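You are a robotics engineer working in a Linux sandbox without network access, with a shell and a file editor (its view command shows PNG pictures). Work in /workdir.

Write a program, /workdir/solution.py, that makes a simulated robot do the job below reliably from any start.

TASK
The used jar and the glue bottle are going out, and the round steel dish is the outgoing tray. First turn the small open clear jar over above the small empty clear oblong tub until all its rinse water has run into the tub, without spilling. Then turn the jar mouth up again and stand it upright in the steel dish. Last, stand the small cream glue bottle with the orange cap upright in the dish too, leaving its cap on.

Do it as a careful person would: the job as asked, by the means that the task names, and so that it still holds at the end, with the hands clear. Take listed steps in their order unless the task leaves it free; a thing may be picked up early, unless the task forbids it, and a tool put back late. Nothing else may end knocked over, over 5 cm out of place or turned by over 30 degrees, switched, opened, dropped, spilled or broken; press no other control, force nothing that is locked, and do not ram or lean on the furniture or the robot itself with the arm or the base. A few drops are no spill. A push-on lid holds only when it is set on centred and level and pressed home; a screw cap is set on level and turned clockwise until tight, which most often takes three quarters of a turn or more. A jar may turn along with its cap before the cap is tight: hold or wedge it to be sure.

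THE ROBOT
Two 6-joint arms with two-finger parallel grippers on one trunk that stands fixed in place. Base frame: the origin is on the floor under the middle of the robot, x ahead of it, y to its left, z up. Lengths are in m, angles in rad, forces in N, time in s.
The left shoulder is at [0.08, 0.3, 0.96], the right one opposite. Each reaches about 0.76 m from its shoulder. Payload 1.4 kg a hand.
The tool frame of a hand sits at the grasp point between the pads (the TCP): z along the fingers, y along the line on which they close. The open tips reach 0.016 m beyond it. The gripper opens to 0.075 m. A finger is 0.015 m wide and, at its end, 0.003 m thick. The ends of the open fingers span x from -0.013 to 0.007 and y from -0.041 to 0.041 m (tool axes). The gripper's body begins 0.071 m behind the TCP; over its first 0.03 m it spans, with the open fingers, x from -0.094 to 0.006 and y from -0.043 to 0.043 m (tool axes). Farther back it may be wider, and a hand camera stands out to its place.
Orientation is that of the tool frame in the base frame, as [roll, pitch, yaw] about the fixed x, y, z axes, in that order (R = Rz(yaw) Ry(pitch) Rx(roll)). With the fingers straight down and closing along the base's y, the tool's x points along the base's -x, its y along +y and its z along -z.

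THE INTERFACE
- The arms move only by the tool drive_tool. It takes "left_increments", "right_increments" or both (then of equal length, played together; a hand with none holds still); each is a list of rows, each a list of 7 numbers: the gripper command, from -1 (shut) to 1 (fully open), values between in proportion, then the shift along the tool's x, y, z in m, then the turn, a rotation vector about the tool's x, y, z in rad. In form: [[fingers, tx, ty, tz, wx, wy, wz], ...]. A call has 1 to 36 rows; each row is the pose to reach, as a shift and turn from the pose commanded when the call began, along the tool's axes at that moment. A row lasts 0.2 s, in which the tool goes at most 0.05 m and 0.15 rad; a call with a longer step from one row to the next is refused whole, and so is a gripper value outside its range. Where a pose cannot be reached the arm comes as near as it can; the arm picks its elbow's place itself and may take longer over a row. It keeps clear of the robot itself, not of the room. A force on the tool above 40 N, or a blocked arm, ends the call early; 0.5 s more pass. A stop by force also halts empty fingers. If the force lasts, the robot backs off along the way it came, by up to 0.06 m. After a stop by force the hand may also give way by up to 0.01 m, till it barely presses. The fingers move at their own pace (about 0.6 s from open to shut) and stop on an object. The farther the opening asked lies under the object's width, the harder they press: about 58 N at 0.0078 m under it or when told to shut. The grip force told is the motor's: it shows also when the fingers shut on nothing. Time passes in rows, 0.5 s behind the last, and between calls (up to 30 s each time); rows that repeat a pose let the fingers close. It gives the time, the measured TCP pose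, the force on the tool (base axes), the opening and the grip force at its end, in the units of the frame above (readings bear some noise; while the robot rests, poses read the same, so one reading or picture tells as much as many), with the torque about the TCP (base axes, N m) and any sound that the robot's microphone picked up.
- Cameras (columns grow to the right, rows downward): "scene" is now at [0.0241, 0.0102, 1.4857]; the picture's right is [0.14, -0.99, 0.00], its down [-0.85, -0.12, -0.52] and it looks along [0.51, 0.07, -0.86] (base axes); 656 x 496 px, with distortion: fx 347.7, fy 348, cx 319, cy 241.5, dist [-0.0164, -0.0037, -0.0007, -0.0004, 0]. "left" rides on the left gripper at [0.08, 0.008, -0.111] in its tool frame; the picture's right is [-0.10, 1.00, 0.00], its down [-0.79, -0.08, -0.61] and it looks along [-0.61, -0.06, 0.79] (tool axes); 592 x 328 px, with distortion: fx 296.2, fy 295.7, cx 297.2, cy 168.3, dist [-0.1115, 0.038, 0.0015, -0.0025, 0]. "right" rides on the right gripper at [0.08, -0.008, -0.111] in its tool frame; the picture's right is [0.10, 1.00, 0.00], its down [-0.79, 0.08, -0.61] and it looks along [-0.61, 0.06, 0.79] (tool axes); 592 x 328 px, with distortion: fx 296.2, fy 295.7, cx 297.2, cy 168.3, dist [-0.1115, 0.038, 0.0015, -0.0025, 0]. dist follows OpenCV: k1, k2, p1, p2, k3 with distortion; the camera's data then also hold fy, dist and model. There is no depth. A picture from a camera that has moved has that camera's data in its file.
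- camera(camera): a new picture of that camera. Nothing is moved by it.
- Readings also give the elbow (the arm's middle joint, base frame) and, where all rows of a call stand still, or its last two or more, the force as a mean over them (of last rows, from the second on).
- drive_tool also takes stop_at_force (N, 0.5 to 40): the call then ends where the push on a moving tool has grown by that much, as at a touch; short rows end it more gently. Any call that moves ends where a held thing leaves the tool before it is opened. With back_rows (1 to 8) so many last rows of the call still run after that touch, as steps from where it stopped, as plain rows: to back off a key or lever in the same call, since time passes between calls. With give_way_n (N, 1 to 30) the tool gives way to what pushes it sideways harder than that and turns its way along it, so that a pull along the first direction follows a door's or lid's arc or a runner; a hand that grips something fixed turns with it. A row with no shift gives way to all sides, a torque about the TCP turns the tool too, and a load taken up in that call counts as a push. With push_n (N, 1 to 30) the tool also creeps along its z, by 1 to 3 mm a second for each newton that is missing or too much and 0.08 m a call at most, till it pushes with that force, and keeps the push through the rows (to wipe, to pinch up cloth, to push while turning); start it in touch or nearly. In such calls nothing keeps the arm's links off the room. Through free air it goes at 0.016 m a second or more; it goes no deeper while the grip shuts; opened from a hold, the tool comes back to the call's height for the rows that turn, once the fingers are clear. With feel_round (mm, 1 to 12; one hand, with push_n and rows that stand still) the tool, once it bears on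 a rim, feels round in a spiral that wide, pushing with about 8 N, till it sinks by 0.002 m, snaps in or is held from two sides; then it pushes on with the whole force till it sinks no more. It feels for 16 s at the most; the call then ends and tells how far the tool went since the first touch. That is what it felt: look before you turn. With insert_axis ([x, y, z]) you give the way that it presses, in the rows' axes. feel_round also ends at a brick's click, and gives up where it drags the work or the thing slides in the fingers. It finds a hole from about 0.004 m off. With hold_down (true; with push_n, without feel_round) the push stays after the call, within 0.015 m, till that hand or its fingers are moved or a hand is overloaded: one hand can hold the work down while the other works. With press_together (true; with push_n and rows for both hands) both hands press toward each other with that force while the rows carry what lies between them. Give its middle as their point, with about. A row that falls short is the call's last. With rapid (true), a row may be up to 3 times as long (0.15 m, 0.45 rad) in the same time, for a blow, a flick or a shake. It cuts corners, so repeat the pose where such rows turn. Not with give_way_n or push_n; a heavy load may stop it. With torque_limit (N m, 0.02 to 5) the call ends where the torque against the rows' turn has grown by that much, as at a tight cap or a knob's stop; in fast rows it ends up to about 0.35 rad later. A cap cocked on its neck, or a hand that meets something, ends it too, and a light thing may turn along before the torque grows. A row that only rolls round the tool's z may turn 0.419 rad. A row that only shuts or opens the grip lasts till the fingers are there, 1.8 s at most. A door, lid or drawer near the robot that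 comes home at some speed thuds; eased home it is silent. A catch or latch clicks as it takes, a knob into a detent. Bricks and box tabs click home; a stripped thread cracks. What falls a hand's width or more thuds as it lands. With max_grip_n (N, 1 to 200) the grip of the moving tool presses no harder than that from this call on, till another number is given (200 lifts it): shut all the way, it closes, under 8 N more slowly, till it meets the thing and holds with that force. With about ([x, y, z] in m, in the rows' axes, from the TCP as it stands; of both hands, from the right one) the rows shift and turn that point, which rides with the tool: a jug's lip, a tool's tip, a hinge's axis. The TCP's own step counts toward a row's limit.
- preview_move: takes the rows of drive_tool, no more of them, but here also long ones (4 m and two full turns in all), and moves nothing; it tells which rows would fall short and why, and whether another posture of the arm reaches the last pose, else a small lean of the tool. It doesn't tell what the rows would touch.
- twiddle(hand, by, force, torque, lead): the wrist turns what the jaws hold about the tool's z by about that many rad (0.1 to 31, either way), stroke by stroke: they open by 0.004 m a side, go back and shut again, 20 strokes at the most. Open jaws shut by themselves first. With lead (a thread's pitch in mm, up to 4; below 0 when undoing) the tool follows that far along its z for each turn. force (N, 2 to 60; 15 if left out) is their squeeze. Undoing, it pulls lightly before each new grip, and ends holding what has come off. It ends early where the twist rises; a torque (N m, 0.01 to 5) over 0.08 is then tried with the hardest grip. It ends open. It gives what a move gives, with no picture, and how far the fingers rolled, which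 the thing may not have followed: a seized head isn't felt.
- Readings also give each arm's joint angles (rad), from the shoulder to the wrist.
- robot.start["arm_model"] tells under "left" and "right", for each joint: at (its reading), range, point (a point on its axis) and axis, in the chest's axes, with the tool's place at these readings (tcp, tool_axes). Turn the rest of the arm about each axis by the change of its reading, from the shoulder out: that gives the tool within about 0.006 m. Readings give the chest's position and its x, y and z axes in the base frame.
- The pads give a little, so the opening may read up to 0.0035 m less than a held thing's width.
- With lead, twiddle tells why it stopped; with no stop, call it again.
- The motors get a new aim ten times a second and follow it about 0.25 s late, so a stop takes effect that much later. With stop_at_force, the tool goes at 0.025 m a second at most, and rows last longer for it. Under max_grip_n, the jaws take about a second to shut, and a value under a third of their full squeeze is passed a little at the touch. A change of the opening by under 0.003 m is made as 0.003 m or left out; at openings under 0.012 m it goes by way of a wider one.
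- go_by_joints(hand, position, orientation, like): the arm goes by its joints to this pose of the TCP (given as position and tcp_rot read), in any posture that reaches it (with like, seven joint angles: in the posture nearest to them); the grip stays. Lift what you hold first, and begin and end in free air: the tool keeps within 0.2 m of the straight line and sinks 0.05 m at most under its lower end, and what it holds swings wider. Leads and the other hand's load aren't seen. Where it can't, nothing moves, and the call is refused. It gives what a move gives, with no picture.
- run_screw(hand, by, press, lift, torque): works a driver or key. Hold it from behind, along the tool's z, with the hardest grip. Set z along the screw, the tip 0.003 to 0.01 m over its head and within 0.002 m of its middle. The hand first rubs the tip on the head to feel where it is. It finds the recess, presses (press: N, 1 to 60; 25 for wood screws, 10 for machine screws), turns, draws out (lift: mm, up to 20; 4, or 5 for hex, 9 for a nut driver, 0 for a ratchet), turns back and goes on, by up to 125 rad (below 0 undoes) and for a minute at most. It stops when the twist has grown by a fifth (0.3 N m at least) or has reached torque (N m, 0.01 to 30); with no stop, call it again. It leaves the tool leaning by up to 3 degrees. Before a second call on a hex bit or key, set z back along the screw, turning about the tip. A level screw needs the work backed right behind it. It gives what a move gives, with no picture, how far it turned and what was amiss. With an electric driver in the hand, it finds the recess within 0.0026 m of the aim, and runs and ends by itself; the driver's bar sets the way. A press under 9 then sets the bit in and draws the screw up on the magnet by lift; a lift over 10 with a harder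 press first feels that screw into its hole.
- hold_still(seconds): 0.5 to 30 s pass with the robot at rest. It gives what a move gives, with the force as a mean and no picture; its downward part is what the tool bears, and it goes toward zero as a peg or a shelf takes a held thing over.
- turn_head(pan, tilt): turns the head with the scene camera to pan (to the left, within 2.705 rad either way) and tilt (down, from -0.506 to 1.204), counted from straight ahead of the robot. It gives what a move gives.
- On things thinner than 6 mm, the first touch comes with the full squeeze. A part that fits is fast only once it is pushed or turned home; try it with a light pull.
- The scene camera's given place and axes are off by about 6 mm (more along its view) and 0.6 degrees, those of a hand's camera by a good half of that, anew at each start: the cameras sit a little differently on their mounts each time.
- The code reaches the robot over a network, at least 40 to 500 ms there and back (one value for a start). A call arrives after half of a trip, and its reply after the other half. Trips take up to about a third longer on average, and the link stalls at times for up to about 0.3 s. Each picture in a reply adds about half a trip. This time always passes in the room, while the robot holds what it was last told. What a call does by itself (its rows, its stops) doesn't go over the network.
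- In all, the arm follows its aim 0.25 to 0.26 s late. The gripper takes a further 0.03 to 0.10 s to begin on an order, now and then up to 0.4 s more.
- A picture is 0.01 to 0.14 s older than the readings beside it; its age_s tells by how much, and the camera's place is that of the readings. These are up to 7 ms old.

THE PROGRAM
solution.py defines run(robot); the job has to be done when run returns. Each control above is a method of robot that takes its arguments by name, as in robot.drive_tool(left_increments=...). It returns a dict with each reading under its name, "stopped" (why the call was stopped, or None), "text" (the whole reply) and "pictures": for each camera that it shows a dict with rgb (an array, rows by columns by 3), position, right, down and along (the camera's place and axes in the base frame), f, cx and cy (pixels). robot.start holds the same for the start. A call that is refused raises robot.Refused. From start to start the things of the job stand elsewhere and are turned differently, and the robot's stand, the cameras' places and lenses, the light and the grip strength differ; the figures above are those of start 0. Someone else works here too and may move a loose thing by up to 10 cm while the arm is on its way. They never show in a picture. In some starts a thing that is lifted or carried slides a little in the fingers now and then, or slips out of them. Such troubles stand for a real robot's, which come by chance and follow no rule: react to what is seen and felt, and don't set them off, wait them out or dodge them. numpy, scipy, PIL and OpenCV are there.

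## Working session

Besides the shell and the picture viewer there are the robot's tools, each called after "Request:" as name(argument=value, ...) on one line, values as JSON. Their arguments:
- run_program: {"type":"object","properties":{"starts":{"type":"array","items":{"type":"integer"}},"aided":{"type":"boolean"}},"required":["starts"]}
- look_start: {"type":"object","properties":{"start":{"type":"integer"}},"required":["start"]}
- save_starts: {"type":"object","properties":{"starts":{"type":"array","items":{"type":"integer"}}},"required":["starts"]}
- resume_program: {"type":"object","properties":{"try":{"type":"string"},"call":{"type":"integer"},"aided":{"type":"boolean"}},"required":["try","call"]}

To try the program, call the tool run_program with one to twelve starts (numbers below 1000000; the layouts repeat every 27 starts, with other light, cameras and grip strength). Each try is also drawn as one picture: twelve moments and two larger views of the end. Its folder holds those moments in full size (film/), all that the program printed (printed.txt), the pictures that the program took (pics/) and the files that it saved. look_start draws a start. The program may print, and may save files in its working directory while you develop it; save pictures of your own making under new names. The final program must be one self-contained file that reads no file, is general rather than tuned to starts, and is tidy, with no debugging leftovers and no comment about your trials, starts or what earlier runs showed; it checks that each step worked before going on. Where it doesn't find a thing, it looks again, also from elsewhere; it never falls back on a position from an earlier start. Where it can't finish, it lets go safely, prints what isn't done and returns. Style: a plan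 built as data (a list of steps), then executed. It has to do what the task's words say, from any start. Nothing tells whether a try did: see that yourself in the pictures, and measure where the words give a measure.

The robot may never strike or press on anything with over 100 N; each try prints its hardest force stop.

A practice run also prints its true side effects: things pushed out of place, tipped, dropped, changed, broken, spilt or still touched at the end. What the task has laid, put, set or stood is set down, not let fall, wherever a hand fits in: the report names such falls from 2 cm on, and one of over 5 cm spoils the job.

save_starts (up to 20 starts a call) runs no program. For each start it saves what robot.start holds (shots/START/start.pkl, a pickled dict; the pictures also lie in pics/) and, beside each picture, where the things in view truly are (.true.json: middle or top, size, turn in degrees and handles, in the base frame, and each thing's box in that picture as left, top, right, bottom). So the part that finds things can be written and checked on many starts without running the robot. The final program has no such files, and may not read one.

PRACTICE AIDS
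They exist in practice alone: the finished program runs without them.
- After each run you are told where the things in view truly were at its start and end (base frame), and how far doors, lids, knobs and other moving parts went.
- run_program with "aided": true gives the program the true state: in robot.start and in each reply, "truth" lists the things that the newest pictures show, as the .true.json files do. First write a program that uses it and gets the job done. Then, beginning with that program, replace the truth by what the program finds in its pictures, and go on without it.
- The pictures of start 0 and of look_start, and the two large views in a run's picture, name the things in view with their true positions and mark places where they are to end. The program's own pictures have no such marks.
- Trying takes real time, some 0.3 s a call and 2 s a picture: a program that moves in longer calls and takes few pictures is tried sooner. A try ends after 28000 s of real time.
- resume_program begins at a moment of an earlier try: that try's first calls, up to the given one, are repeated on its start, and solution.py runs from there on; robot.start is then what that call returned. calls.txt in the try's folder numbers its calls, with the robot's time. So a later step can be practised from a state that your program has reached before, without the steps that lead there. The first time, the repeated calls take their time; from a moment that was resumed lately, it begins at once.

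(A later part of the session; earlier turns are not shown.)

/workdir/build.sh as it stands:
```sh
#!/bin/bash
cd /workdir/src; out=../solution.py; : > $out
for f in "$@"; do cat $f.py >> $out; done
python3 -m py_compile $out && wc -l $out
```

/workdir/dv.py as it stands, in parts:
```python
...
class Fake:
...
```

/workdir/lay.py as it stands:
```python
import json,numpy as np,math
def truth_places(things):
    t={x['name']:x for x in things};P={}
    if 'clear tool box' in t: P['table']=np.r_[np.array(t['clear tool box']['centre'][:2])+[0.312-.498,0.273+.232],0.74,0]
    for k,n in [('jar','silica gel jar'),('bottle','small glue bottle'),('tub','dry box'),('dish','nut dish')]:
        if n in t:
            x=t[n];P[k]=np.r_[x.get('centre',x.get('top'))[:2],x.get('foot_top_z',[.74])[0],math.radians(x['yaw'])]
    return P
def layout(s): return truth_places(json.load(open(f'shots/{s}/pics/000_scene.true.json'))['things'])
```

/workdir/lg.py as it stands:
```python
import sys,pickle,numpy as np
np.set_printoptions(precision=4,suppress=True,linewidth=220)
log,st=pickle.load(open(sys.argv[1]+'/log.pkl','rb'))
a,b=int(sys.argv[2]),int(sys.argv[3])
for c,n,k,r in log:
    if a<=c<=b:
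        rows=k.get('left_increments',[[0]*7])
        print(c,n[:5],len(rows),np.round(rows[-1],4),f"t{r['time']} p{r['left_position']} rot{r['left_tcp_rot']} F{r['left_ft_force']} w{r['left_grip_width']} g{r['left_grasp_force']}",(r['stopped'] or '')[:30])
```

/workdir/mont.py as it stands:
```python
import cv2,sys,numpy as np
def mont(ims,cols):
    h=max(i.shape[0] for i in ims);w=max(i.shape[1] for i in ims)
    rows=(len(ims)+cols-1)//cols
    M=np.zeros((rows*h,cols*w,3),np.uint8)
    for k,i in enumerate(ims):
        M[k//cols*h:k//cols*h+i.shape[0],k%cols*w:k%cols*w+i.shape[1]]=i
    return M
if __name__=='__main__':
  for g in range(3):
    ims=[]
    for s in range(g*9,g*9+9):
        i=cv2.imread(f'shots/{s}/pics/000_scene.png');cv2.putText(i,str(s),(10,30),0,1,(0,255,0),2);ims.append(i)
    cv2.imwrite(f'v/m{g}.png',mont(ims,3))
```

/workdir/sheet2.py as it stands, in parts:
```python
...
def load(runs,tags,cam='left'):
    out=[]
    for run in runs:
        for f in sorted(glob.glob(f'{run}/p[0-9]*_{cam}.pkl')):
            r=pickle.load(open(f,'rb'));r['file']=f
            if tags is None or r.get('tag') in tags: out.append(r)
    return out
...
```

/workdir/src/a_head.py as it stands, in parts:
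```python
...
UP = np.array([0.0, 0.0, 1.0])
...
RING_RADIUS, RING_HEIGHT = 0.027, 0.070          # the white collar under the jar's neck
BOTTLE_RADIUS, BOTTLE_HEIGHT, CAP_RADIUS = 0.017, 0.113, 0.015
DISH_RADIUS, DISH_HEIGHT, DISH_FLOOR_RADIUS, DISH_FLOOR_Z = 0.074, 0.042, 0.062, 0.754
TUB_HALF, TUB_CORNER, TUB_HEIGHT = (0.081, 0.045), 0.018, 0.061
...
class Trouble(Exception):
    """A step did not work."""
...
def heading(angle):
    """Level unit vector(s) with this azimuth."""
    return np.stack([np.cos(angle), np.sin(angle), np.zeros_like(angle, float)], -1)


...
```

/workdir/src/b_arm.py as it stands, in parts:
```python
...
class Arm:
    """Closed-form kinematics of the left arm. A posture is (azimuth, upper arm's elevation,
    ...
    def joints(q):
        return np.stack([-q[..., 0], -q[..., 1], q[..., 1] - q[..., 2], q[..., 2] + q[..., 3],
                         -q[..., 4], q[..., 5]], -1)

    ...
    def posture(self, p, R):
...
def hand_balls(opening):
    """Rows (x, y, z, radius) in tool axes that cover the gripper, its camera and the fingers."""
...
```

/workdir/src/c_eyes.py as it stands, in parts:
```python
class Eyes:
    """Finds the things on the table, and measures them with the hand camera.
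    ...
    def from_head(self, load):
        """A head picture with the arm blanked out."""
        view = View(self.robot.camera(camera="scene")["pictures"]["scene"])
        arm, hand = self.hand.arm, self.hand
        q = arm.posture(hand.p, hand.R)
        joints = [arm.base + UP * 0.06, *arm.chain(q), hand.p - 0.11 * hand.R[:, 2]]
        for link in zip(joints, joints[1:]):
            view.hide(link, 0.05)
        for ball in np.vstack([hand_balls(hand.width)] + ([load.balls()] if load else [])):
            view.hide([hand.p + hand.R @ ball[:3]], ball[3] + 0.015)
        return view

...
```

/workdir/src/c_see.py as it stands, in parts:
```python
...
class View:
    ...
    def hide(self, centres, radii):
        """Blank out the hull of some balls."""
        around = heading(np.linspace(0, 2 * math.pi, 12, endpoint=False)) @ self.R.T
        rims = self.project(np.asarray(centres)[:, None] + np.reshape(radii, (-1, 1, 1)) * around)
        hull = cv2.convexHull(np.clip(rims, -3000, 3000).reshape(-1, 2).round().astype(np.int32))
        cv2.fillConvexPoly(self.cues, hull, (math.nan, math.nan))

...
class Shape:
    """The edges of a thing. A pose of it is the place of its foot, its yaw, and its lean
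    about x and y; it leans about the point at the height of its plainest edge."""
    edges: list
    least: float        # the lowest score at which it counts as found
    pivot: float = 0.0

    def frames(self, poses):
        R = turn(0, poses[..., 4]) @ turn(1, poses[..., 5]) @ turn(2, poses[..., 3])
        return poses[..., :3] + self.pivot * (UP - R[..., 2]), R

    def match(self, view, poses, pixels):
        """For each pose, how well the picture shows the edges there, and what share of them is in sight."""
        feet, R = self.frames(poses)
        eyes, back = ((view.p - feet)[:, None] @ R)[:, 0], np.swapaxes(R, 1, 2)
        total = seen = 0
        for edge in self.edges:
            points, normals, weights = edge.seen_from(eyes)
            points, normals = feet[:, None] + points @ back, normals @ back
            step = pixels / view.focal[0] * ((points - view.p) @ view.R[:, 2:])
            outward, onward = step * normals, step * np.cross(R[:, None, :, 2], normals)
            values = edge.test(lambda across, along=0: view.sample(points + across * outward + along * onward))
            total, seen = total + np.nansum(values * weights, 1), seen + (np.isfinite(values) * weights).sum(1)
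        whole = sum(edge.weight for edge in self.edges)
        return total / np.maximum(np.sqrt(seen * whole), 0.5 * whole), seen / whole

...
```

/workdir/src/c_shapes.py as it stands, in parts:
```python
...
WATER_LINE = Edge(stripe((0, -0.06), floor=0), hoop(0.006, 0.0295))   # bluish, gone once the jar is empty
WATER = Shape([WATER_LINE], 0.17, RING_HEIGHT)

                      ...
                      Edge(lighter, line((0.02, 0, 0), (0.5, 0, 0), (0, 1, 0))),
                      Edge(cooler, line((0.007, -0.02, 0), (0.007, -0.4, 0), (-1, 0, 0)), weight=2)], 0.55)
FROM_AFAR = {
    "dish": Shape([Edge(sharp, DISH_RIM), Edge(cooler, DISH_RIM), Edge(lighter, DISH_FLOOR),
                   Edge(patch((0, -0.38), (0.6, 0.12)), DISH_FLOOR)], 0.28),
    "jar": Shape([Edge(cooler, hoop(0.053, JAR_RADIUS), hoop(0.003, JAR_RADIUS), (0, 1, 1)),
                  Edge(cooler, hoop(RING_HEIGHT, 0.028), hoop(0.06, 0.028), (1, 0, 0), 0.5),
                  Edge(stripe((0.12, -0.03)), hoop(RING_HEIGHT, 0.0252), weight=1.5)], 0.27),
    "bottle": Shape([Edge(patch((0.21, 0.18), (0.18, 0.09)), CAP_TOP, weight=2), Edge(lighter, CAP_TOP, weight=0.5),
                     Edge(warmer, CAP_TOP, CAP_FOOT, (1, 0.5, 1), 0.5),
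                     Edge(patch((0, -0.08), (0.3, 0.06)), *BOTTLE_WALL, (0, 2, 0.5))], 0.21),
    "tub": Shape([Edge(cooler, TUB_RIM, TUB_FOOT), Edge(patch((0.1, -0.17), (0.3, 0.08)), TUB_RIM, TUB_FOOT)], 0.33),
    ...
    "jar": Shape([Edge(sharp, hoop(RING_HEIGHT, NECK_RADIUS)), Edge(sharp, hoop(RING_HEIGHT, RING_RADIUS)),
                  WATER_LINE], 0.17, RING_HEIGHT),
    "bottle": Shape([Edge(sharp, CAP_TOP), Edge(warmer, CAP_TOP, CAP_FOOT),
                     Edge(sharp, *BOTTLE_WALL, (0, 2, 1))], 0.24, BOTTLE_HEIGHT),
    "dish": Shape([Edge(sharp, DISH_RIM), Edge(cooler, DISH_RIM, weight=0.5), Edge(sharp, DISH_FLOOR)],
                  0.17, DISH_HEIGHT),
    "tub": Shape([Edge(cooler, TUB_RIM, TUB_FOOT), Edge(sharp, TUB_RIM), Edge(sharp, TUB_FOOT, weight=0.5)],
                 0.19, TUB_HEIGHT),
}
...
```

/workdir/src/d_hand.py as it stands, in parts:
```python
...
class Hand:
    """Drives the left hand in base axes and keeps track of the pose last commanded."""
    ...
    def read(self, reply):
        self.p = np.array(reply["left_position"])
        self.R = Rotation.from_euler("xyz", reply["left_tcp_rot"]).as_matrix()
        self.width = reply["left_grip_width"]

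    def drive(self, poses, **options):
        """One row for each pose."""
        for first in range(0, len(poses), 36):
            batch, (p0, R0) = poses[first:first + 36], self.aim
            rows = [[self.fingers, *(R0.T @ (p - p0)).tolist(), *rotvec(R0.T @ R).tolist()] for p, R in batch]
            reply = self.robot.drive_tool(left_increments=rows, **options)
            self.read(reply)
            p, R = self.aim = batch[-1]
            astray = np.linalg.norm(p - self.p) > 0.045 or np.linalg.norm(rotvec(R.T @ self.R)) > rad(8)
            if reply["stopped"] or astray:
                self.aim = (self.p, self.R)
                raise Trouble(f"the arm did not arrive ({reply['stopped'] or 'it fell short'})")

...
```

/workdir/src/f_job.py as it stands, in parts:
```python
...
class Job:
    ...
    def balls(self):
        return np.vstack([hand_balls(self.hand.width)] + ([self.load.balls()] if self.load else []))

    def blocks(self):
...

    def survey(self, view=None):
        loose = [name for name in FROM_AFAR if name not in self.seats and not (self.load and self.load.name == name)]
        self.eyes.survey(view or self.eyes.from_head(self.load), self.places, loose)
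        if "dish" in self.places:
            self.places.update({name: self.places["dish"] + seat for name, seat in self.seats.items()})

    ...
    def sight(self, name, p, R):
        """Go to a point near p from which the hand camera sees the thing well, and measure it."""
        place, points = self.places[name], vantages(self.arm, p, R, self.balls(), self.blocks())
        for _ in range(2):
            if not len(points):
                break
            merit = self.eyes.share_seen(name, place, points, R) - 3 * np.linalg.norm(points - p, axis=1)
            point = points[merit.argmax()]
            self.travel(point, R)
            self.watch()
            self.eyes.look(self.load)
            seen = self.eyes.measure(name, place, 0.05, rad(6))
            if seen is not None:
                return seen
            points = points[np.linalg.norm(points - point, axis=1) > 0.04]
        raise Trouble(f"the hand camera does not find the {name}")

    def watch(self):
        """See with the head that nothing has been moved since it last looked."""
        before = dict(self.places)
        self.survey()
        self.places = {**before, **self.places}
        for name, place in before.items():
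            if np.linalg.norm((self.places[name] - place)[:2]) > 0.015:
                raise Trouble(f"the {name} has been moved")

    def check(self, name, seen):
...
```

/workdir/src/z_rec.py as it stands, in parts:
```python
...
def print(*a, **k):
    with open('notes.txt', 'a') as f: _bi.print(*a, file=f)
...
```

View /workdir/v/a.png

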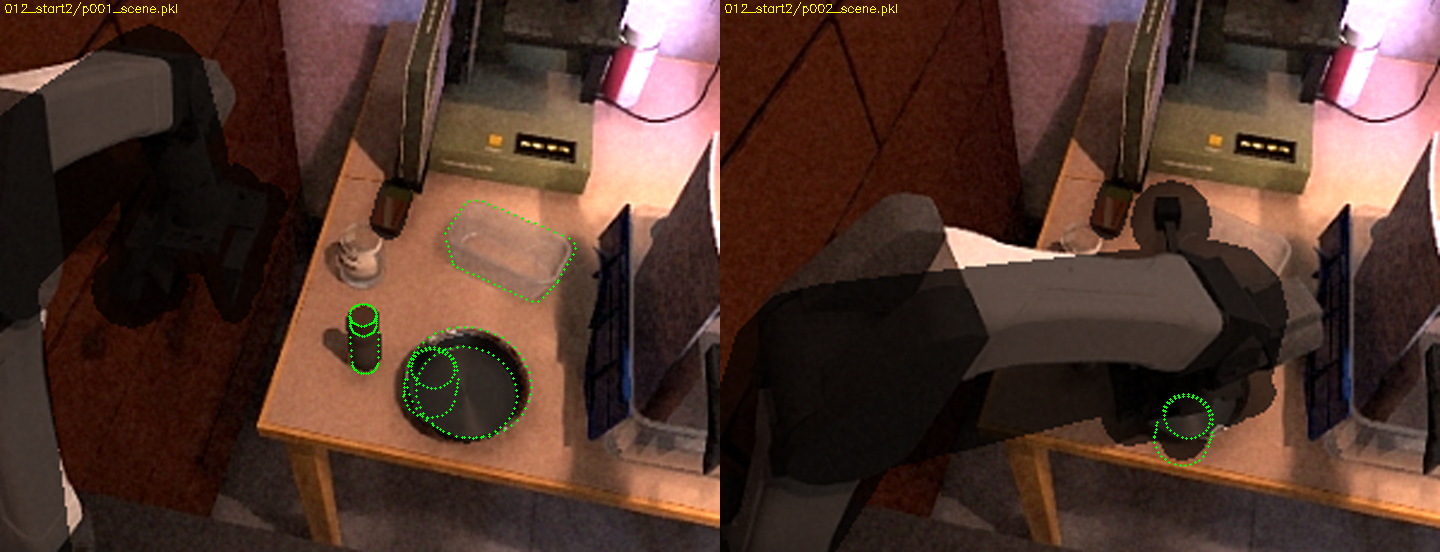

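```bash
cd /workdir && python3 - <<'E'
s=open('src/c_see.py').read()
s=s.replace('''    pivot: float = 0.0

''','''    pivot: float = 0.0
    enough: float = 1.0     # with this share of it in sight, the hidden rest is partly excused

''')
s=s.replace('return total / np.maximum(np.sqrt(seen * whole), 0.5 * whole), seen / whole','return total / whole / np.sqrt(np.maximum(seen / whole, self.enough)), seen / whole')
open('src/c_see.py','w').write(s)
s=open('src/c_shapes.py').read()
s=s.replace('WATER = Shape([WATER_LINE], 0.17, RING_HEIGHT)','WATER = Shape([WATER_LINE], 0.17, RING_HEIGHT, 0.25)')
s=s.replace('WATER_LINE], 0.17, RING_HEIGHT),','WATER_LINE], 0.17, RING_HEIGHT, 0.25),')
s=s.replace('0.24, BOTTLE_HEIGHT)','0.24, BOTTLE_HEIGHT, 0.25)').replace('0.17, DISH_HEIGHT)','0.17, DISH_HEIGHT, 0.25)').replace('0.19, TUB_HEIGHT)','0.19, TUB_HEIGHT, 0.25)')
s=s.replace('weight=2)], 0.55)','weight=2)], 0.55, enough=0.25)')
open('src/c_shapes.py','w').write(s)
s=open('src/c_eyes.py').read()
s=s.replace('''            view.hide(link, 0.05)
        for ball in np.vstack([hand_balls(hand.width)] + ([load.balls()] if load else [])):
            view.hide([hand.p + hand.R @ ball[:3]], ball[3] + 0.015)
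''','''            view.hide(link, 0.055)
        for centre, radius in zip(*arm.balls(q, hand.balls(load))):
            view.hide([centre], radius + 0.015)
''')
open('src/c_eyes.py','w').write(s)
s=open('src/d_hand.py').read()
s=s.replace('''    def drive(self''','''    def balls(self, load):
        return np.vstack([hand_balls(self.width)] + ([load.balls()] if load else []))

    def drive(self''')
open('src/d_hand.py','w').write(s)
s=open('src/f_job.py').read()
s=s.replace('''        return np.vstack([hand_balls(self.hand.width)] + ([self.load.balls()] if self.load else []))
''','''        return self.hand.balls(self.load)
''')
open('src/f_job.py','w').write(s)
E
cat > t16.py <<'E'
from dv import *
from lay import layout
from multiprocessing import Pool
sc=[]
_l=Shape.locate
def loc(self,*a,**k):
    least,self.least=self.least,-9
    s=_l(self,*a,**k);self.least=least;sc.append(s.score);return s if s.score>=least else None
Shape.locate=loc
def one(s):
    st=pickle.load(open(f'shots/{s}/start.pkl','rb'));T=layout(s);f=Fake(st);f.pic=st['pictures'];h=Hand(f);e=Eyes(f,h)
    P={};sc.clear();v=e.from_head(None);e.survey(v,P,list(FROM_AFAR));true=list(sc)
    err=[np.linalg.norm((P[n]-T[n])[:2])*1000 if n in P else 999 for n in FROM_AFAR]
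    fs=[];fp=[]
    for n in FROM_AFAR:
        v=e.from_head(None);Q=dict(P);p=Q.pop(n,T[n])
        if n=='tub': v.hide([p[:3]+UP*h+heading(p[3])*d for h in (.02,.04) for d in (-.04,.04)],.057)
        else:
            r,hh={'jar':(.042,.07),'bottle':(.03,.1),'dish':(.082,.02)}[n];v.hide([p[:3]+UP*.01,p[:3]+UP*hh],r)
        sc.clear();e.survey(v,Q,[n]);fs.append(sc[-1])
    return true[1:]+err+fs
S=range(*map(int,sys.argv[1].split(':')))
A=np.array(Pool(2).map(one,S))
for i,n in enumerate(FROM_AFAR):
    print(n,FROM_AFAR[n].least,'true',np.percentile(A[:,i],[0,2,5,50,100]),'err',np.percentile(A[:,4+i],[50,95,100]),'false',np.percentile(A[:,8+i],[50,95,98,100]))
    for s,a in zip(S,A):
        if a[4+i]>26 or a[i]<a[8+i]+.05 or a[i]<FROM_AFAR[n].least+.03: print('    ',s,a[i::4])
E
export OMP_NUM_THREADS=1 OPENBLAS_NUM_THREADS=1; time python3 t16.py 0:100
```

```text
dish 0.28 true [0.402 0.42  0.426 0.483 0.593] err [ 7.8   17.067 23.886] false [0.171 0.2   0.211 0.216]
jar 0.27 true [0.307 0.314 0.343 0.44  0.635] err [ 8.319 17.681 26.149] false [0.181 0.227 0.231 0.307]
     41 [ 0.416 26.149  0.206]
bottle 0.21 true [0.187 0.233 0.29  0.49  0.571] err [  7.581  16.053 999.   ] false [0.123 0.157 0.159 0.201]
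     58 [  0.187 999.      0.111]
     72 [ 0.227 12.513  0.114]
     85 [0.233 2.12  0.122]
tub 0.33 true [0.379 0.403 0.423 0.503 0.614] err [ 8.389 19.187 22.938] false [0.243 0.271 0.276 0.313]
real	4m5.466s
user	7m24.024s
sys	0m28.455s
```

```bash
cd /workdir && python3 - <<'E'
s=open('src/f_job.py').read()
s=s.replace('''        before = dict(self.places)
        self.survey()
        self.places = {**before, **self.places}
        for name, place in before.items():
            if np.linalg.norm((self.places[name] - place)[:2]) > 0.015:
                raise Trouble(f"the {name} has been moved")
''','''        now = dict(self.places)
        self.eyes.survey(self.eyes.from_head(self.load), now, self.loose())
        for name in now.keys() & self.places.keys():
            if np.linalg.norm((now[name] - self.places[name])[:2]) > 0.015:
                raise Trouble(f"the {name} has been moved")
''')
s=s.replace('''    def survey(self, view=None):
        loose = [name for name in FROM_AFAR if name not in self.seats and not (self.load and self.load.name == name)]
        self.eyes.survey(view or self.eyes.from_head(self.load), self.places, loose)
''','''    def loose(self):
        """The things that should stand on the table."""
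        return [name for name in FROM_AFAR if name not in self.seats and not (self.load and self.load.name == name)]

    def survey(self, view=None):
        self.eyes.survey(view or self.eyes.from_head(self.load), self.places, self.loose())
''')
s=s.replace('''        raise Trouble(f"the hand camera does not find the {name}")''','''        del self.places[name]
        raise Trouble(f"the hand camera does not find the {name}")''')
open('src/f_job.py','w').write(s)
s=open('src/c_shapes.py').read()
s=s.replace('(0, 2, 0.5))], 0.21)','(0, 2, 0.5))], 0.18)').replace('weight=1.5)], 0.27)','weight=1.5)], 0.26)')
open('src/c_shapes.py','w').write(s)
E
./build.sh a_head b_arm c_see c_shapes d_hand c_eyes e_plan f_job z_rec
```

```text
1244 ../solution.py
```

Request:
run_program(starts=[2], aided=true)

```text
start 2: the program ran to its end; ended at 178 s after 103 calls; force stops 0; side effects: none; picture: runs/013_start2/film.png
truly, at the start (base frame, m): silica gel jar middle [0.563, 0.148, 0.784], turned -140.0 degrees; dry box middle [0.615, -0.045, 0.77], turned -110.0 degrees; nut dish top [0.402, -0.019, 0.754], turned 6.0 degrees; small glue bottle middle [0.423, 0.116, 0.795], turned 47.0 degrees; grey note card middle [0.433, -0.284, 0.84], its own corners [[0.367, -0.259, 0.746], [0.491, -0.246, 0.745], [0.499, -0.303, 0.936], [0.375, -0.315, 0.937]], 32% lying open; duct tape roll middle [0.45, -0.328, 0.824], turned 0.0 degrees; glue bottle cap middle [0.423, 0.116, 0.842], turned 47.0 degrees; parts leaflet middle [0.493, -0.253, 0.849], its own corners [[0.361, -0.235, 0.744], [0.561, -0.343, 0.744], [0.564, -0.344, 0.954], [0.361, -0.225, 0.954]], 5% lying open; bubble mailer middle [0.493, -0.208, 0.894], its own corners [[0.394, -0.215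, 0.744], [0.592, -0.215, 0.744], [0.592, -0.215, 1.044], [0.394, -0.215, 1.044]], 3% lying open; clear tool box middle [0.498, -0.282, 0.805], turned -90.0 degrees; rear blue lid flap middle [0.494, -0.175, 0.83], turned to 258.0 degrees (shut 0.0, open 258.0); near blue lid flap middle [0.502, -0.413, 0.841], turned to 222.0 degrees (shut 0.0, open 222.0); white gauge strip middle [0.468, -0.447, 0.741], its own corners [[0.432, -0.475, 0.74], [0.513, -0.439, 0.74], [0.504, -0.419, 0.74], [0.423, -0.455, 0.74]], 100% lying open; steel parts dish middle [0.402, -0.019, 0.761], turned 6.0 degrees; nozzle pack middle [0.678, 0.128, 0.749], turned -8.0 degrees; big laptop escape key middle [0.554, -0.549, 0.76], slid to -0.0 (shut 0.0, open 0.002)
truly, at the end (base frame, m): silica gel jar middle [0.423, -0.01, 0.798], turned -24.0 degrees; dry box middle [0.615, -0.045, 0.77], turned -110.0 degrees; nut dish top [0.402, -0.019, 0.754], turned 6.0 degrees; small glue bottle middle [0.37, -0.037, 0.809], turned -168.0 degrees; grey note card middle [0.433, -0.284, 0.84], its own corners [[0.367, -0.259, 0.746], [0.491, -0.246, 0.745], [0.499, -0.303, 0.936], [0.375, -0.315, 0.937]], 32% lying open; duct tape roll middle [0.45, -0.328, 0.824], turned 0.0 degrees; parts leaflet middle [0.493, -0.253, 0.849], its own corners [[0.361, -0.235, 0.744], [0.561, -0.343, 0.744], [0.564, -0.344, 0.954], [0.361, -0.225, 0.954]], 5% lying open; bubble mailer middle [0.493, -0.208, 0.894], its own corners [[0.394, -0.215, 0.744], [0.592, -0.215, 0.744], [0.592, -0.215, 1.044], [0.394, -0.215, 1.044]], 3% lying open; clear tool box middle [0.498, -0.282, 0.805], turned -90.0 degrees; rear blue lid flap middle [0.494, -0.175, 0.83], turned to 258.0 degrees (shut 0.0, open 258.0); near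 blue lid flap middle [0.502, -0.413, 0.841], turned to 222.0 degrees (shut 0.0, open 222.0); white gauge strip middle [0.468, -0.447, 0.741], its own corners [[0.432, -0.475, 0.74], [0.513, -0.439, 0.74], [0.504, -0.419, 0.74], [0.423, -0.455, 0.74]], 100% lying open; glue bottle cap middle [0.37, -0.037, 0.856], turned -168.0 degrees; steel parts dish middle [0.402, -0.019, 0.761], turned 6.0 degrees; big laptop escape key middle [0.554, -0.549, 0.76], slid to -0.0 (shut 0.0, open 0.002); big laptop s key middle [0.504, -0.6, 0.76], slid to -0.0 (shut 0.0, open 0.002)
truly, parts that move: rear blue lid flap turns from 0 (shut) to 258 (open) degrees: 258 at the start, 258 to 258 on the way, 258 at the end; near blue lid flap turns from 0 (shut) to 222 (open) degrees: 222 at the start, 222 to 222 on the way, 222 at the end; big laptop escape key slides from 0 (shut) to 2 (open) mm: -0 at the start, -0 to -0 on the way, -0 at the end; small printer start button slides from 0 (shut) to 2 (open) mm: -0 at the start, -0 to -0 on the way, -0 at the end; small printer arm slides from 6 (shut) to -130 (open) mm: -0 at the start, -0 to -0 on the way, -0 at the end; small printer head slides from -90 (shut) to 20 (open) mm: 0 at the start, 0 to 0 on the way, 0 at the end; big laptop s key slides from 0 (shut) to 2 (open) mm: -0 at the start, -0 to -0 on the way, -0 at the end
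```

```bash
cd /workdir && cat runs/013_start2/notes.txt
```

```text
    2 p001 survey [0.84 0.53 0.36 0.57 0.53] {'dish': [-1, 8], 'jar': [1, 4], 'bottle': [-1, 3], 'tub': [-4, 5]}
  grasp jar 120 az 95
    5 p002 survey [0.53 0.57 0.53] {'dish': [-1, 8], 'jar': [1, 4], 'bottle': [-1, 3], 'tub': [-4, 5]}
    6 p003 take:jar/sight:jar                           jar sc 0.41 d [-3 -7  2] rel [  -1   23 -135] tw [-0.1  1.8] true-app [1 3] lag [ 2 -2 -3]
    9 p004 take:jar/come_down:jar                       jar sc 0.42 d [1 3 1] rel [   0    4 -131] tw [0.  1.8] true-app [0 1] lag [ 1 -1  9]
   12 p005 take:jar/come_down:jar                       jar sc 0.42 d [0 0 1] rel [  1   2 -77] tw [-0.1  1.7] true-app [1 0] lag [ 0  0 -7]
   14 p006 take:jar/come_down:jar                       jar sc 0.34 d [0 0 1] rel [  0   3 -31] tw [0.3 1.8] true-app [1 1] lag [ 0  0 -5]
   17 p007    load sc 0.41 grip [-3  0 29] pitch 119 side 1 wet True 0.39 w 0.0629
   19 p008 survey [0.46 0.53] {'dish': [1, 5], 'bottle': [0, 3], 'tub': [-4, 5]}
   20 p009    load sc 0.33 grip [-3  0 30] pitch 120 side 1 wet False 0.15 w 0.0629
   20 p009 pour/sight:tub                               tub sc 0.28 d [ 2 -5  6] rel [  66   -8 -148] tw [1.8 1. ] true-app [2 0] lag [ 4 -3 15]
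   22 p010 survey [0.52 0.57 0.48] {'dish': [0, 5], 'bottle': [0, 3], 'tub': [-4, 5]}
   24 p011    load sc 0.30 grip [-2  0 30] pitch 120 side 0 wet False 0.03 w 0.0629
   24 p011 pour                                         tub sc 0.27 d [ 2 -7 -2] rel [ -60  -14 -133] tw [-0.2  0.1] true-app [0 8] lag [ 4 -3  0]
  swept 32 miss [ 1  0 21] tilt 142
  swept 38 miss [ -3   0 -17] tilt 48
   40 p012    load sc 0.30 grip [-3  0 28] pitch 120 side 1 wet False 0.03 w 0.0626
   43 p013 survey [] {'dish': [-1, 8], 'bottle': [-1, 3], 'tub': [-4, 5]}
   44 p014    load sc 0.29 grip [-3  0 30] pitch 120 side 0 wet False 0.05 w 0.0626
   44 p014 stand:jar/sight:dish                         dish sc 0.47 d [  1 -21  10] rel [  42  -31 -136] tw [-2.2 -1.9] true-app [ 1 13] lag [ 1  2 -4]
   46 p015    load sc 0.29 grip [-3  0 28] pitch 119 side 1 wet False 0.06 w 0.0626
   49 p016    load sc 0.27 grip [-3  0 30] pitch 120 side 1 wet False 0.03 w 0.0619
   49 p016 stand:jar/come_down:dish                     dish sc 0.32 d [ 3  3 -7] rel [-17  -9 -96] tw [-2.6 -2.6] true-app [-2 10] lag [ 0  2 -3]
   51 p017    load sc 0.30 grip [-3  0 29] pitch 120 side 0 wet False 0.07 w 0.0619
   51 p017 stand:jar/come_down:dish                     dish sc 0.33 d [-1  2 -1] rel [-20  -9 -61] tw [-2.  -2.7] true-app [-1  8] lag [ 2  3 -5]
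  release at 5 lag [-1  3 -7]
   * moved jar [ 0.425 -0.012  0.798] -> [ 0.423 -0.01   0.798] tilt 0 call 59
   61 p018 survey [] {'dish': [-1, 8], 'bottle': [-1, 3], 'tub': [-4, 5]}
   62 p019 stand:jar/confirm:jar/sight:dish             dish sc 0.47 d [  2 -21   8] rel [  37  -17 -153] tw [-1.9 -2.4] true-app [-1 13] lag [-1  0 -7]
   62 p019 stand:jar/confirm:jar                        jar sc 0.23 d [2 1 0] rel [  57   -5 -139] tw [-2.3 -2.8] true-app [ 0 11] lag [-1  0 -7]
  grasp bottle 90 az 75
   66 p020 survey [0.53 0.42] {'dish': [-1, 7], 'bottle': [-1, 3], 'tub': [-6, 6]}
   67 p021 take:bottle/sight:bottle                     bottle sc 0.45 d [ 0 -3 -2] rel [   2    0 -162] tw [1.2 1.1] true-app [1 0] lag [2 0 2]
   69 p022 take:bottle/come_down:bottle                 bottle sc 0.44 d [ 1 -3  3] rel [   1   -1 -157] tw [0.6 0.8] true-app [0 3] lag [ 1 -1  5]
   72 p023 take:bottle/come_down:bottle                 bottle sc 0.36 d [ 0  2 -6] rel [   2    5 -112] tw [1.3 0.4] true-app [0 1] lag [-1 -1 -4]
   77 p024 take:bottle/come_down:bottle                 bottle sc 0.30 d [0 1 2] rel [ -1   4 -61] tw [2.1 0.6] true-app [0 1] lag [ 3 -2  6]
   80 p025    load sc 0.35 grip [ 3 -1 72] pitch 94 side 1 wet True 0.07 w 0.0331
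   82 p026 survey [] {'dish': [-1, 8], 'tub': [-4, 5]}
   83 p027    load sc 0.52 grip [ 3  0 76] pitch 93 side 1 wet True 0.07 w 0.0324
   83 p027 stand:bottle/sight:dish                      dish sc 0.44 d [ -6 -15  10] rel [  -1  -27 -208] tw [0.3 1.7] true-app [7 8] lag [ 1 -1 -1]
   85 p028    load sc 0.51 grip [ 3  0 76] pitch 93 side 1 wet True 0.07 w 0.0324
   85 p028 stand:bottle/come_down:dish                  dish sc 0.36 d [-5 -6 -8] rel [  26   12 -198] tw [-0.4  2.2] true-app [12 13] lag [ 2 -1  0]
   88 p029    load sc 0.53 grip [ 3  0 77] pitch 93 side 1 wet True 0.07 w 0.0324
   88 p029 stand:bottle/come_down:dish                  dish sc 0.34 d [3 1 0] rel [  37   21 -141] tw [-0.4  2.7] true-app [ 9 12] lag [ 0  1 -5]
   90 p030    load sc 0.54 grip [ 3  0 77] pitch 93 side 1 wet True 0.07 w 0.0324
   90 p030 stand:bottle/come_down:dish                  dish sc 0.33 d [ 2  2 -1] rel [  37   22 -107] tw [-0.4  3. ] true-app [ 7 10] lag [ 2  3 -5]
   92 p031    load sc 0.54 grip [ 4  0 76] pitch 93 side 1 wet True 0.07 w 0.0324
   92 p031 stand:bottle/come_down:dish                  dish sc 0.33 d [1 1 0] rel [  35   19 -104] tw [-0.2  2.8] true-app [ 6 10] lag [ 2  2 -3]
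  release at 3 lag [ 2  1 -4]
  101 p032 survey [] {'dish': [-1, 8], 'tub': [-4, 5]}
  102 p033 stand:bottle/confirm:bottle/sight:dish       dish sc 0.45 d [  1 -14   5] rel [ -21  -10 -198] tw [-0.   0.7] true-app [0 7] lag [ 1  1 -3]
  102 p033 stand:bottle/confirm:bottle                  bottle sc 0.50 d [-3  2 -1] rel [ -55  -25 -185] tw [0.4 1.1] true-app [2 4] lag [ 1  1 -3]
Done: the jar is emptied and stands in the dish with the glue bottle.
cpu 15 calls 103 seats {'jar': [20, 11], 'bottle': [-34, -15]} true {'jar': [21, 9], 'bottle': [-32, -18]}
```

View /workdir/runs/013_start2/film.png

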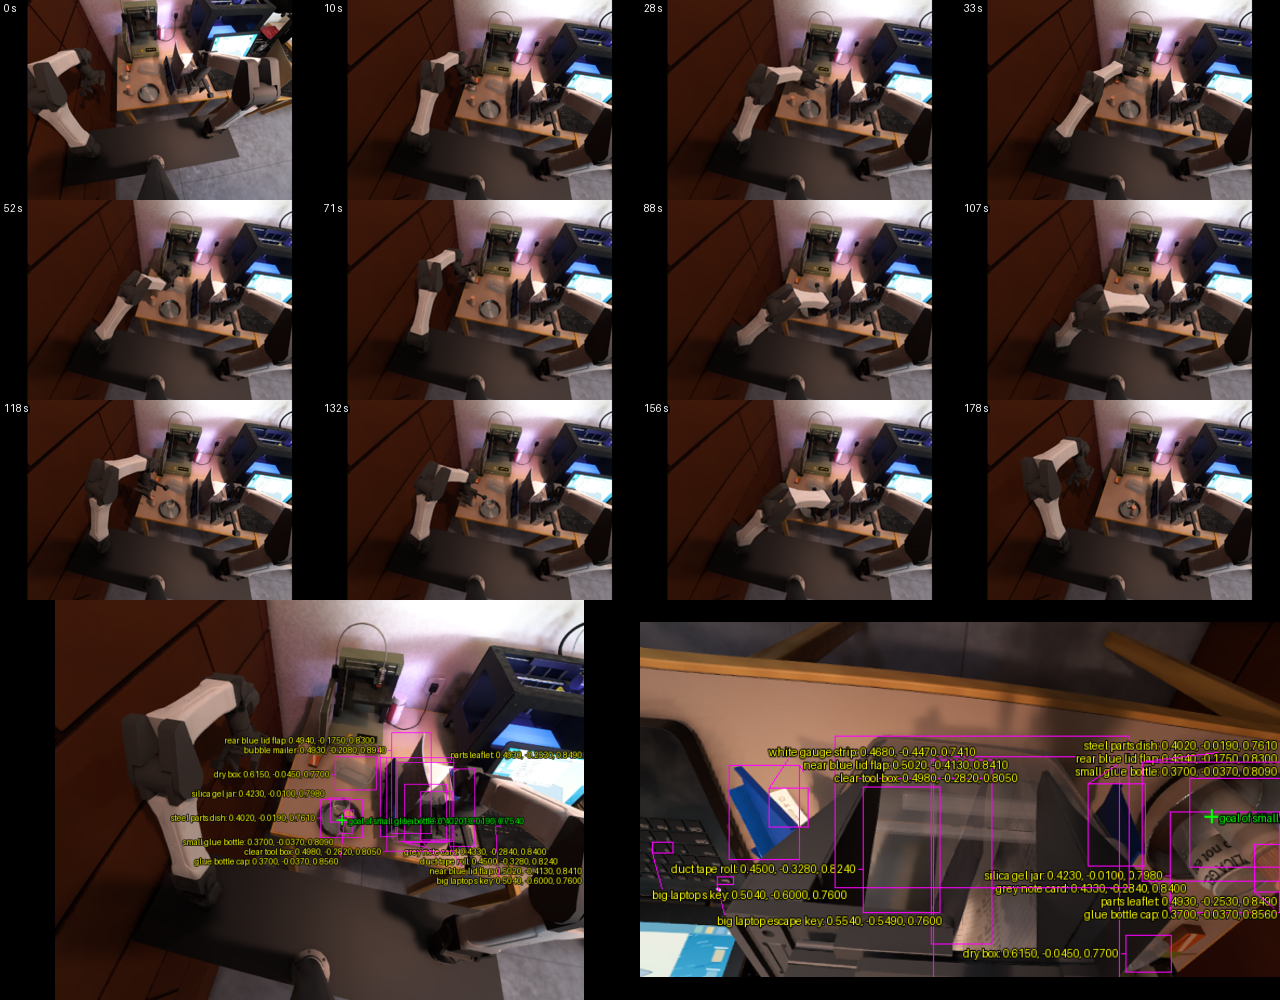

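```bash
cd /workdir && python3 lg.py runs/013_start2 21 39 | cut -c1-200
```

```text
21 drive 7 [-1.     -0.0442 -0.0912  0.0746  0.1686  0.0452 -0.    ] t33.0 p[0.6744, -0.0375, 0.9008] rot[-2.297, -0.194, -1.943] F[-9.4, 3.6, 0.2] w0.0629 g41.2 
23 drive 4 [-1.     -0.0033  0.0161  0.0173  0.0089  0.0113  0.0025] t35.3 p[0.6755, -0.0397, 0.8787] rot[-2.29, -0.201, -1.951] F[0.5, -0.6, 0.9] w0.0629 g41.7 
25 drive 3 [-1.      0.0053 -0.0017  0.0075  0.0037  0.0006  0.0013] t37.7 p[0.6826, -0.0471, 0.8746] rot[-2.28, -0.201, -1.958] F[-14.4, 6.0, 0.1] w0.0629 g41.3 
26 drive 3 [-1.      0.0017  0.0021 -0.0035 -0.0051 -0.0043 -0.0019] t39.0 p[0.673, -0.045, 0.852] rot[-2.33, -0.197, -1.949] F[17.7, -6.9, -3.0] w0.0629 g40.9 
27 drive 5 [-1.      0.0046 -0.0213 -0.0107  0.0431  0.0049  0.0013] t40.7 p[0.6778, -0.0474, 0.8719] rot[-2.292, -0.197, -1.955] F[-1.2, 1.7, -2.3] w0.0629 g41.2 
28 drive 10 [-1.      0.0066 -0.009   0.0024  0.0828  0.0043  0.4365] t43.4 p[0.6878, -0.0543, 0.8958] rot[-2.173, 0.143, -2.215] F[-6.1, 2.4, -0.8] w0.0629 g40.9 
29 drive 9 [-1.      0.016   0.0146  0.0078  0.1826 -0.0767  0.4384] t46.0 p[0.6763, -0.0651, 0.8654] rot[-2.063, 0.55, -2.395] F[11.0, -5.1, -2.4] w0.0629 g41.6 
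30 drive 10 [-1.     -0.0176 -0.0417 -0.0233  0.1549 -0.172   0.4379] t48.7 p[0.6682, -0.0738, 0.9195] rot[-1.918, 1.021, -2.424] F[7.7, -4.7, -1.7] w0.0626 g40.1 
31 drive 10 [-1.     -0.0213 -0.0225 -0.0215  0.074  -0.2453  0.4374] t51.6 p[0.6505, -0.0719, 0.9539] rot[-0.747, 1.461, -1.304] F[10.2, -5.7, -3.0] w0.0626 g39.2 
32 drive 7 [-1.     -0.025  -0.0047 -0.0146  0.01   -0.274   0.0728] t53.7 p[0.6347, -0.0654, 0.9987] rot[-0.01, 1.183, -0.56] F[-0.7, 0.8, 1.2] w0.0626 g39.4 
33 hold_ 1 [0 0 0 0 0 0 0] t57.5 p[0.6346, -0.0655, 0.9984] rot[-0.01, 1.183, -0.562] F[-0.9, 0.5, 1.8] w0.0626 g39.2 
34 drive 6 [-1.      0.0491  0.0014 -0.0032 -0.01    0.274  -0.0728] t59.5 p[0.6443, -0.0742, 0.9254] rot[-0.721, 1.468, -1.276] F[-1.3, 1.2, -3.1] w0.0626 g40.2 
35 drive 7 [-1.      0.0112  0.0156  0.0152 -0.074   0.2453 -0.4374] t61.6 p[0.666, -0.0714, 0.94] rot[-1.85, 1.044, -2.367] F[-7.8, 2.8, 1.4] w0.0626 g39.4 
36 drive 7 [-1.      0.0471  0.0414  0.0155 -0.1549  0.172  -0.4379] t63.7 p[0.6809, -0.0637, 0.8773] rot[-2.014, 0.579, -2.375] F[-8.8, 3.7, 0.9] w0.0626 g39.7 
37 drive 7 [-1.     -0.0068  0.0045 -0.0033 -0.1826  0.0767 -0.4384] t65.9 p[0.6828, -0.0552, 0.8789] rot[-2.14, 0.155, -2.22] F[4.5, -3.0, -0.4] w0.0626 g39.6 
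38 drive 6 [-1.     -0.0033  0.0078 -0.0051 -0.1353 -0.0057 -0.4392] t67.8 p[0.6756, -0.0471, 0.8589] rot[-2.309, -0.192, -1.956] F[0.6, -0.8, -1.8] w0.0626 g39.5 
39 drive 10 [-1.     -0.1258  0.0781 -0.1692 -0.6499  0.1077 -0.5359] t70.5 p[0.5624, 0.1454, 0.8888] rot[-3.136, -0.506, -1.487] F[12.1, 0.3, 0.3] w0.0626 g39.5 
```

```bash
cd /workdir && cat > t17.py <<'E'
from dv import *
D=np.degrees
def data(run):
    log,st=pickle.load(open(run+'/log.pkl','rb'));arm=Arm(st)
    rd=lambda r:(np.array(r['left_position']),Rotation.from_euler('xyz',r['left_tcp_rot']).as_matrix())
    aim=rd(st);out=[];prev=arm.joints(arm.posture(*aim))
    for c,n,k,r in log:
        if n!='drive_tool': continue
        rows=np.array(k['left_increments']);p0,R0=aim
        P=p0+rows[:,1:4]@R0.T;R=R0@Rotation.from_rotvec(rows[:,4:]).as_matrix()
        J=arm.joints(arm.posture(np.vstack([p0,P]),np.concatenate([[R0],R])));aim=(P[-1],R[-1])
        if r['stopped']: aim=rd(r);prev=arm.joints(arm.posture(*aim));continue
        m=arm.joints(arm.posture(*rd(r)))
        out.append((c,J,m,prev,rd(r)[0],aim[0]));prev=m
    return arm,out
if __name__=='__main__':
    arm,out=data(sys.argv[1])
    for c,J,m,prev,p,a in out:
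        print(c,'move',D(J[-1]-J[0]).round(1),'lag',D(J[-1]-m).round(2),((a-p)*1000).round())
E
python3 t17.py runs/013_start2 | head -48
```

```text
3 move [0. 0. 0. 0. 0. 0.] lag [-0.02  0.   -0.    0.   -0.   -0.02] [0. 0. 0.]
4 move [  6.9  29.6 -37.3   1.1 -29.  104. ] lag [ 0.17  1.07 -1.36  0.56 -0.33  0.19] [ 1. -2. -2.]
7 move [-2.3 -1.8  3.8 -2.1 -0.3 -2.5] lag [-0.22 -0.94  0.67 -0.73 -0.65 -0.16] [1. 0. 7.]
8 move [-0.4 -1.8  1.6 -1.  -0.4 -0.6] lag [-0.09 -1.37  0.9  -0.61 -0.51 -0.18] [ 0. -0.  9.]
10 move [-0.1  3.7  5.1 -8.8  0.1 -0. ] lag [-0.19  0.76  0.42 -0.6  -0.3  -0.14] [-1.  1. -8.]
11 move [-0.2  2.2 -0.7  0.2  0.1 -0.4] lag [-0.16  1.19 -0.59  0.18 -0.18 -0.15] [-0.  1. -7.]
13 move [ 0.2  5.1  0.4 -5.3  0.3  0.2] lag [-0.12  0.67 -0.18 -0.14  0.13 -0.04] [-0.  1. -5.]
15 move [0. 0. 0. 0. 0. 0.] lag [-0.09  0.3   0.28 -0.39  0.09 -0.04] [-1.  1. -4.]
16 move [ -0.  -10.2 -10.4  20.6   0.    0. ] lag [ 0.02 -1.45 -0.59  0.07 -0.09 -0.02] [ 4. -1. 15.]
18 move [ 26.4 -12.8  24.3 -45.3  28.7   3.6] lag [ 0.15 -1.55  0.7  -1.55  0.41  0.11] [ 3. -2. 15.]
21 move [ -6.4  27.4 -42.    4.8  -5.1  -4. ] lag [-0.03  0.77 -1.3  -0.09 -0.57 -0.1 ] [ 2. -2.  1.]
23 move [-0.   1.8  2.4 -4.8 -0.6 -0.1] lag [-0.06  0.98 -1.23 -0.57 -0.61 -0.24] [ 3. -2. -0.]
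25 move [ 0.6  3.7 -6.6  2.7  0.4  0.3] lag [ 0.18 -0.12  0.33 -0.73 -0.21  0.06] [-1. -3.  1.]
26 move [ 0.2 -2.   3.5 -1.2  0.4  0.2] lag [ 0.2  -1.55 -0.39 -1.07 -0.04  0.25] [ 5. -5. 25.]
27 move [ 0.  -0.9 -1.7  0.1  0.2  0.2] lag [ 0.15 -1.54 -0.9  -0.93 -0.02  0.41] [ 5. -5. 29.]
28 move [  0.4   6.4 -14.3   3.1  -0.  -24.3] lag [ 0.36 -1.47  1.7  -2.03 -0.13 -0.13] [ 0. -5. 12.]
29 move [  1.9  -9.8  29.6 -31.2   1.2 -23.4] lag [ 0.24 -1.59 -0.01 -1.12  0.02 -0.33] [ 3. -4. 23.]
30 move [  2.3  -8.4  14.1 -18.9   2.  -23.8] lag [ 0.1  -1.5   0.64 -1.49  0.13 -0.43] [ 1. -1. 19.]
31 move [  2.9  -4.1  13.9 -24.3   2.8 -24.9] lag [ 0.24 -1.14  0.19 -1.1   0.29 -0.13] [-1. -2. 17.]
32 move [  0.7   3.3   5.2 -24.1   0.6  -4.6] lag [ 0.19  0.66  0.15 -0.97 -0.04 -0.22] [-2. -1. -5.]
34 move [-0.5 -0.7 -4.2 20.6 -0.5  4.6] lag [-0.23 -1.39 -0.53 -0.33 -0.28  0.3 ] [ 3.  0. 22.]
35 move [ -3.5   1.1 -13.7  27.2  -3.4  24.9] lag [-0.28  0.79 -0.71 -0.15 -0.27  0.16] [ 3.  1. -3.]
36 move [ -2.6  10.  -14.2  17.4  -2.3  23.6] lag [-0.18  0.46 -0.09 -0.35 -0.34  0.36] [ 1.  1. -3.]
37 move [ -1.5   3.8 -13.8  21.3  -0.8  23.5] lag [-0.14  0.42 -0.11 -0.17 -0.23  0.14] [ 1.  1. -3.]
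38 move [-0.5 -0.4 -0.9  9.   0.2 24.2] lag [-0.21 -1.17  0.38 -0.55 -0.1   0.42] [ 3.  1. 13.]
39 move [-20.4 -18.5  18.4  43.6 -23.9   0.1] lag [-0.16 -1.23  0.69 -0.43 -0.95  0.03] [ 0. -1.  9.]
41 move [  49.9  -21.9   23.     1.8   51.4 -169.6] lag [ 0.31 -1.11  0.81 -0.59  0.85 -0.25] [-0.  0.  5.]
42 move [  7.4   1.4  16.  -17.    7.6 -25.1] lag [ 0.07  0.51  0.67 -0.92  0.85 -0.2 ] [ 1.  1. -4.]
45 move [ -5.7  11.4 -21.    9.9   0.2  -6.8] lag [ 0.03  0.78 -0.73  0.46  0.74  0.07] [ 2.  0. -1.]
47 move [-0.2  4.3  3.4 -7.9 -0.6  0.3] lag [-0.1   0.62  0.37 -0.32  0.07  0.2 ] [-1.  3. -6.]
48 move [ 0.  -0.3  1.4 -1.1 -0.7  0.2] lag [-0.07  0.21  0.39 -0.44 -0.22  0.03] [-1.  1. -4.]
50 move [-0.5  4.2  1.4 -5.3  0.2 -0.8] lag [-0.22  0.35  0.63 -0.99 -0.01 -0.35] [ 1.  2. -5.]
52 move [ 0.   0.4  0.1 -0.5  0.   0. ] lag [-0.08  0.46  0.75 -1.02  0.03 -0.23] [-1.  2. -6.]
53 move [ 0.   0.4  0.1 -0.5  0.   0. ] lag [-0.02  0.38  0.78 -0.91 -0.08 -0.15] [-1.  2. -6.]
54 move [ 0.   0.4  0.1 -0.5  0.   0. ] lag [-0.08  0.49  0.95 -1.11 -0.01 -0.16] [-1.  3. -7.]
55 move [ 0.   0.4  0.1 -0.5  0.   0. ] lag [-0.07  0.51  0.61 -0.69  0.01 -0.16] [-1.  3. -6.]
56 move [ 0.   0.4  0.1 -0.5  0.   0. ] lag [-0.05  0.91  0.67 -1.03  0.03 -0.14] [-1.  3. -9.]
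57 move [ 0.  -0.4 -0.1  0.4  0.   0. ] lag [-0.06  0.49  0.77 -0.75  0.03 -0.21] [-1.  3. -7.]
58 move [0. 0. 0. 0. 0. 0.] lag [-0.06  0.47  0.73 -0.61 -0.07 -0.18] [-2.  3. -7.]
59 move [  0.  -10.1  -8.3  18.4   0.    0. ] lag [ 0.06 -0.97 -0.56  0.39 -0.04  0.08] [ 1. -2. 10.]
60 move [ 6.7 -6.3 10.8 -0.9  0.1  7.6] lag [ 0.36  1.02  0.15 -0.25  0.15  0.36] [-2. -1. -7.]
63 move [0. 0. 0. 0. 0. 0.] lag [ 0.35  0.93  0.27 -0.42  0.14  0.29] [-2. -1. -7.]
64 move [-40.5  -8.4   0.4   6.8 -28.4 188.3] lag [-0.08 -0.92  0.3  -0.01 -0.39  0.39] [-0. -0.  5.]
65 move [-0.3  0.2  1.3 -1.5 -0.2  1.3] lag [-0.13 -0.53  0.31 -0.4  -0.11  0.18] [1. 0. 2.]
68 move [-0.  -1.5  2.4 -3.  -0.9  0.3] lag [-0.09 -0.97  0.52 -0.54 -0.36  0.17] [ 1. -1.  5.]
70 move [ 0.6  3.6  6.2 -9.7  0.3  0.5] lag [ 0.22  0.68  0.14 -0.09 -0.06  0.3 ] [-2. -1. -5.]
71 move [ 0.3  1.7 -0.5  0.5  0.2  0. ] lag [ 0.22  0.89 -0.43  0.39  0.06  0.2 ] [-1. -1. -4.]
73 move [-0.5  5.4  3.7 -8.9 -0.6 -0.5] lag [-0.08  0.31  0.69 -0.54 -0.14 -0.26] [-3.  1. -5.]
```

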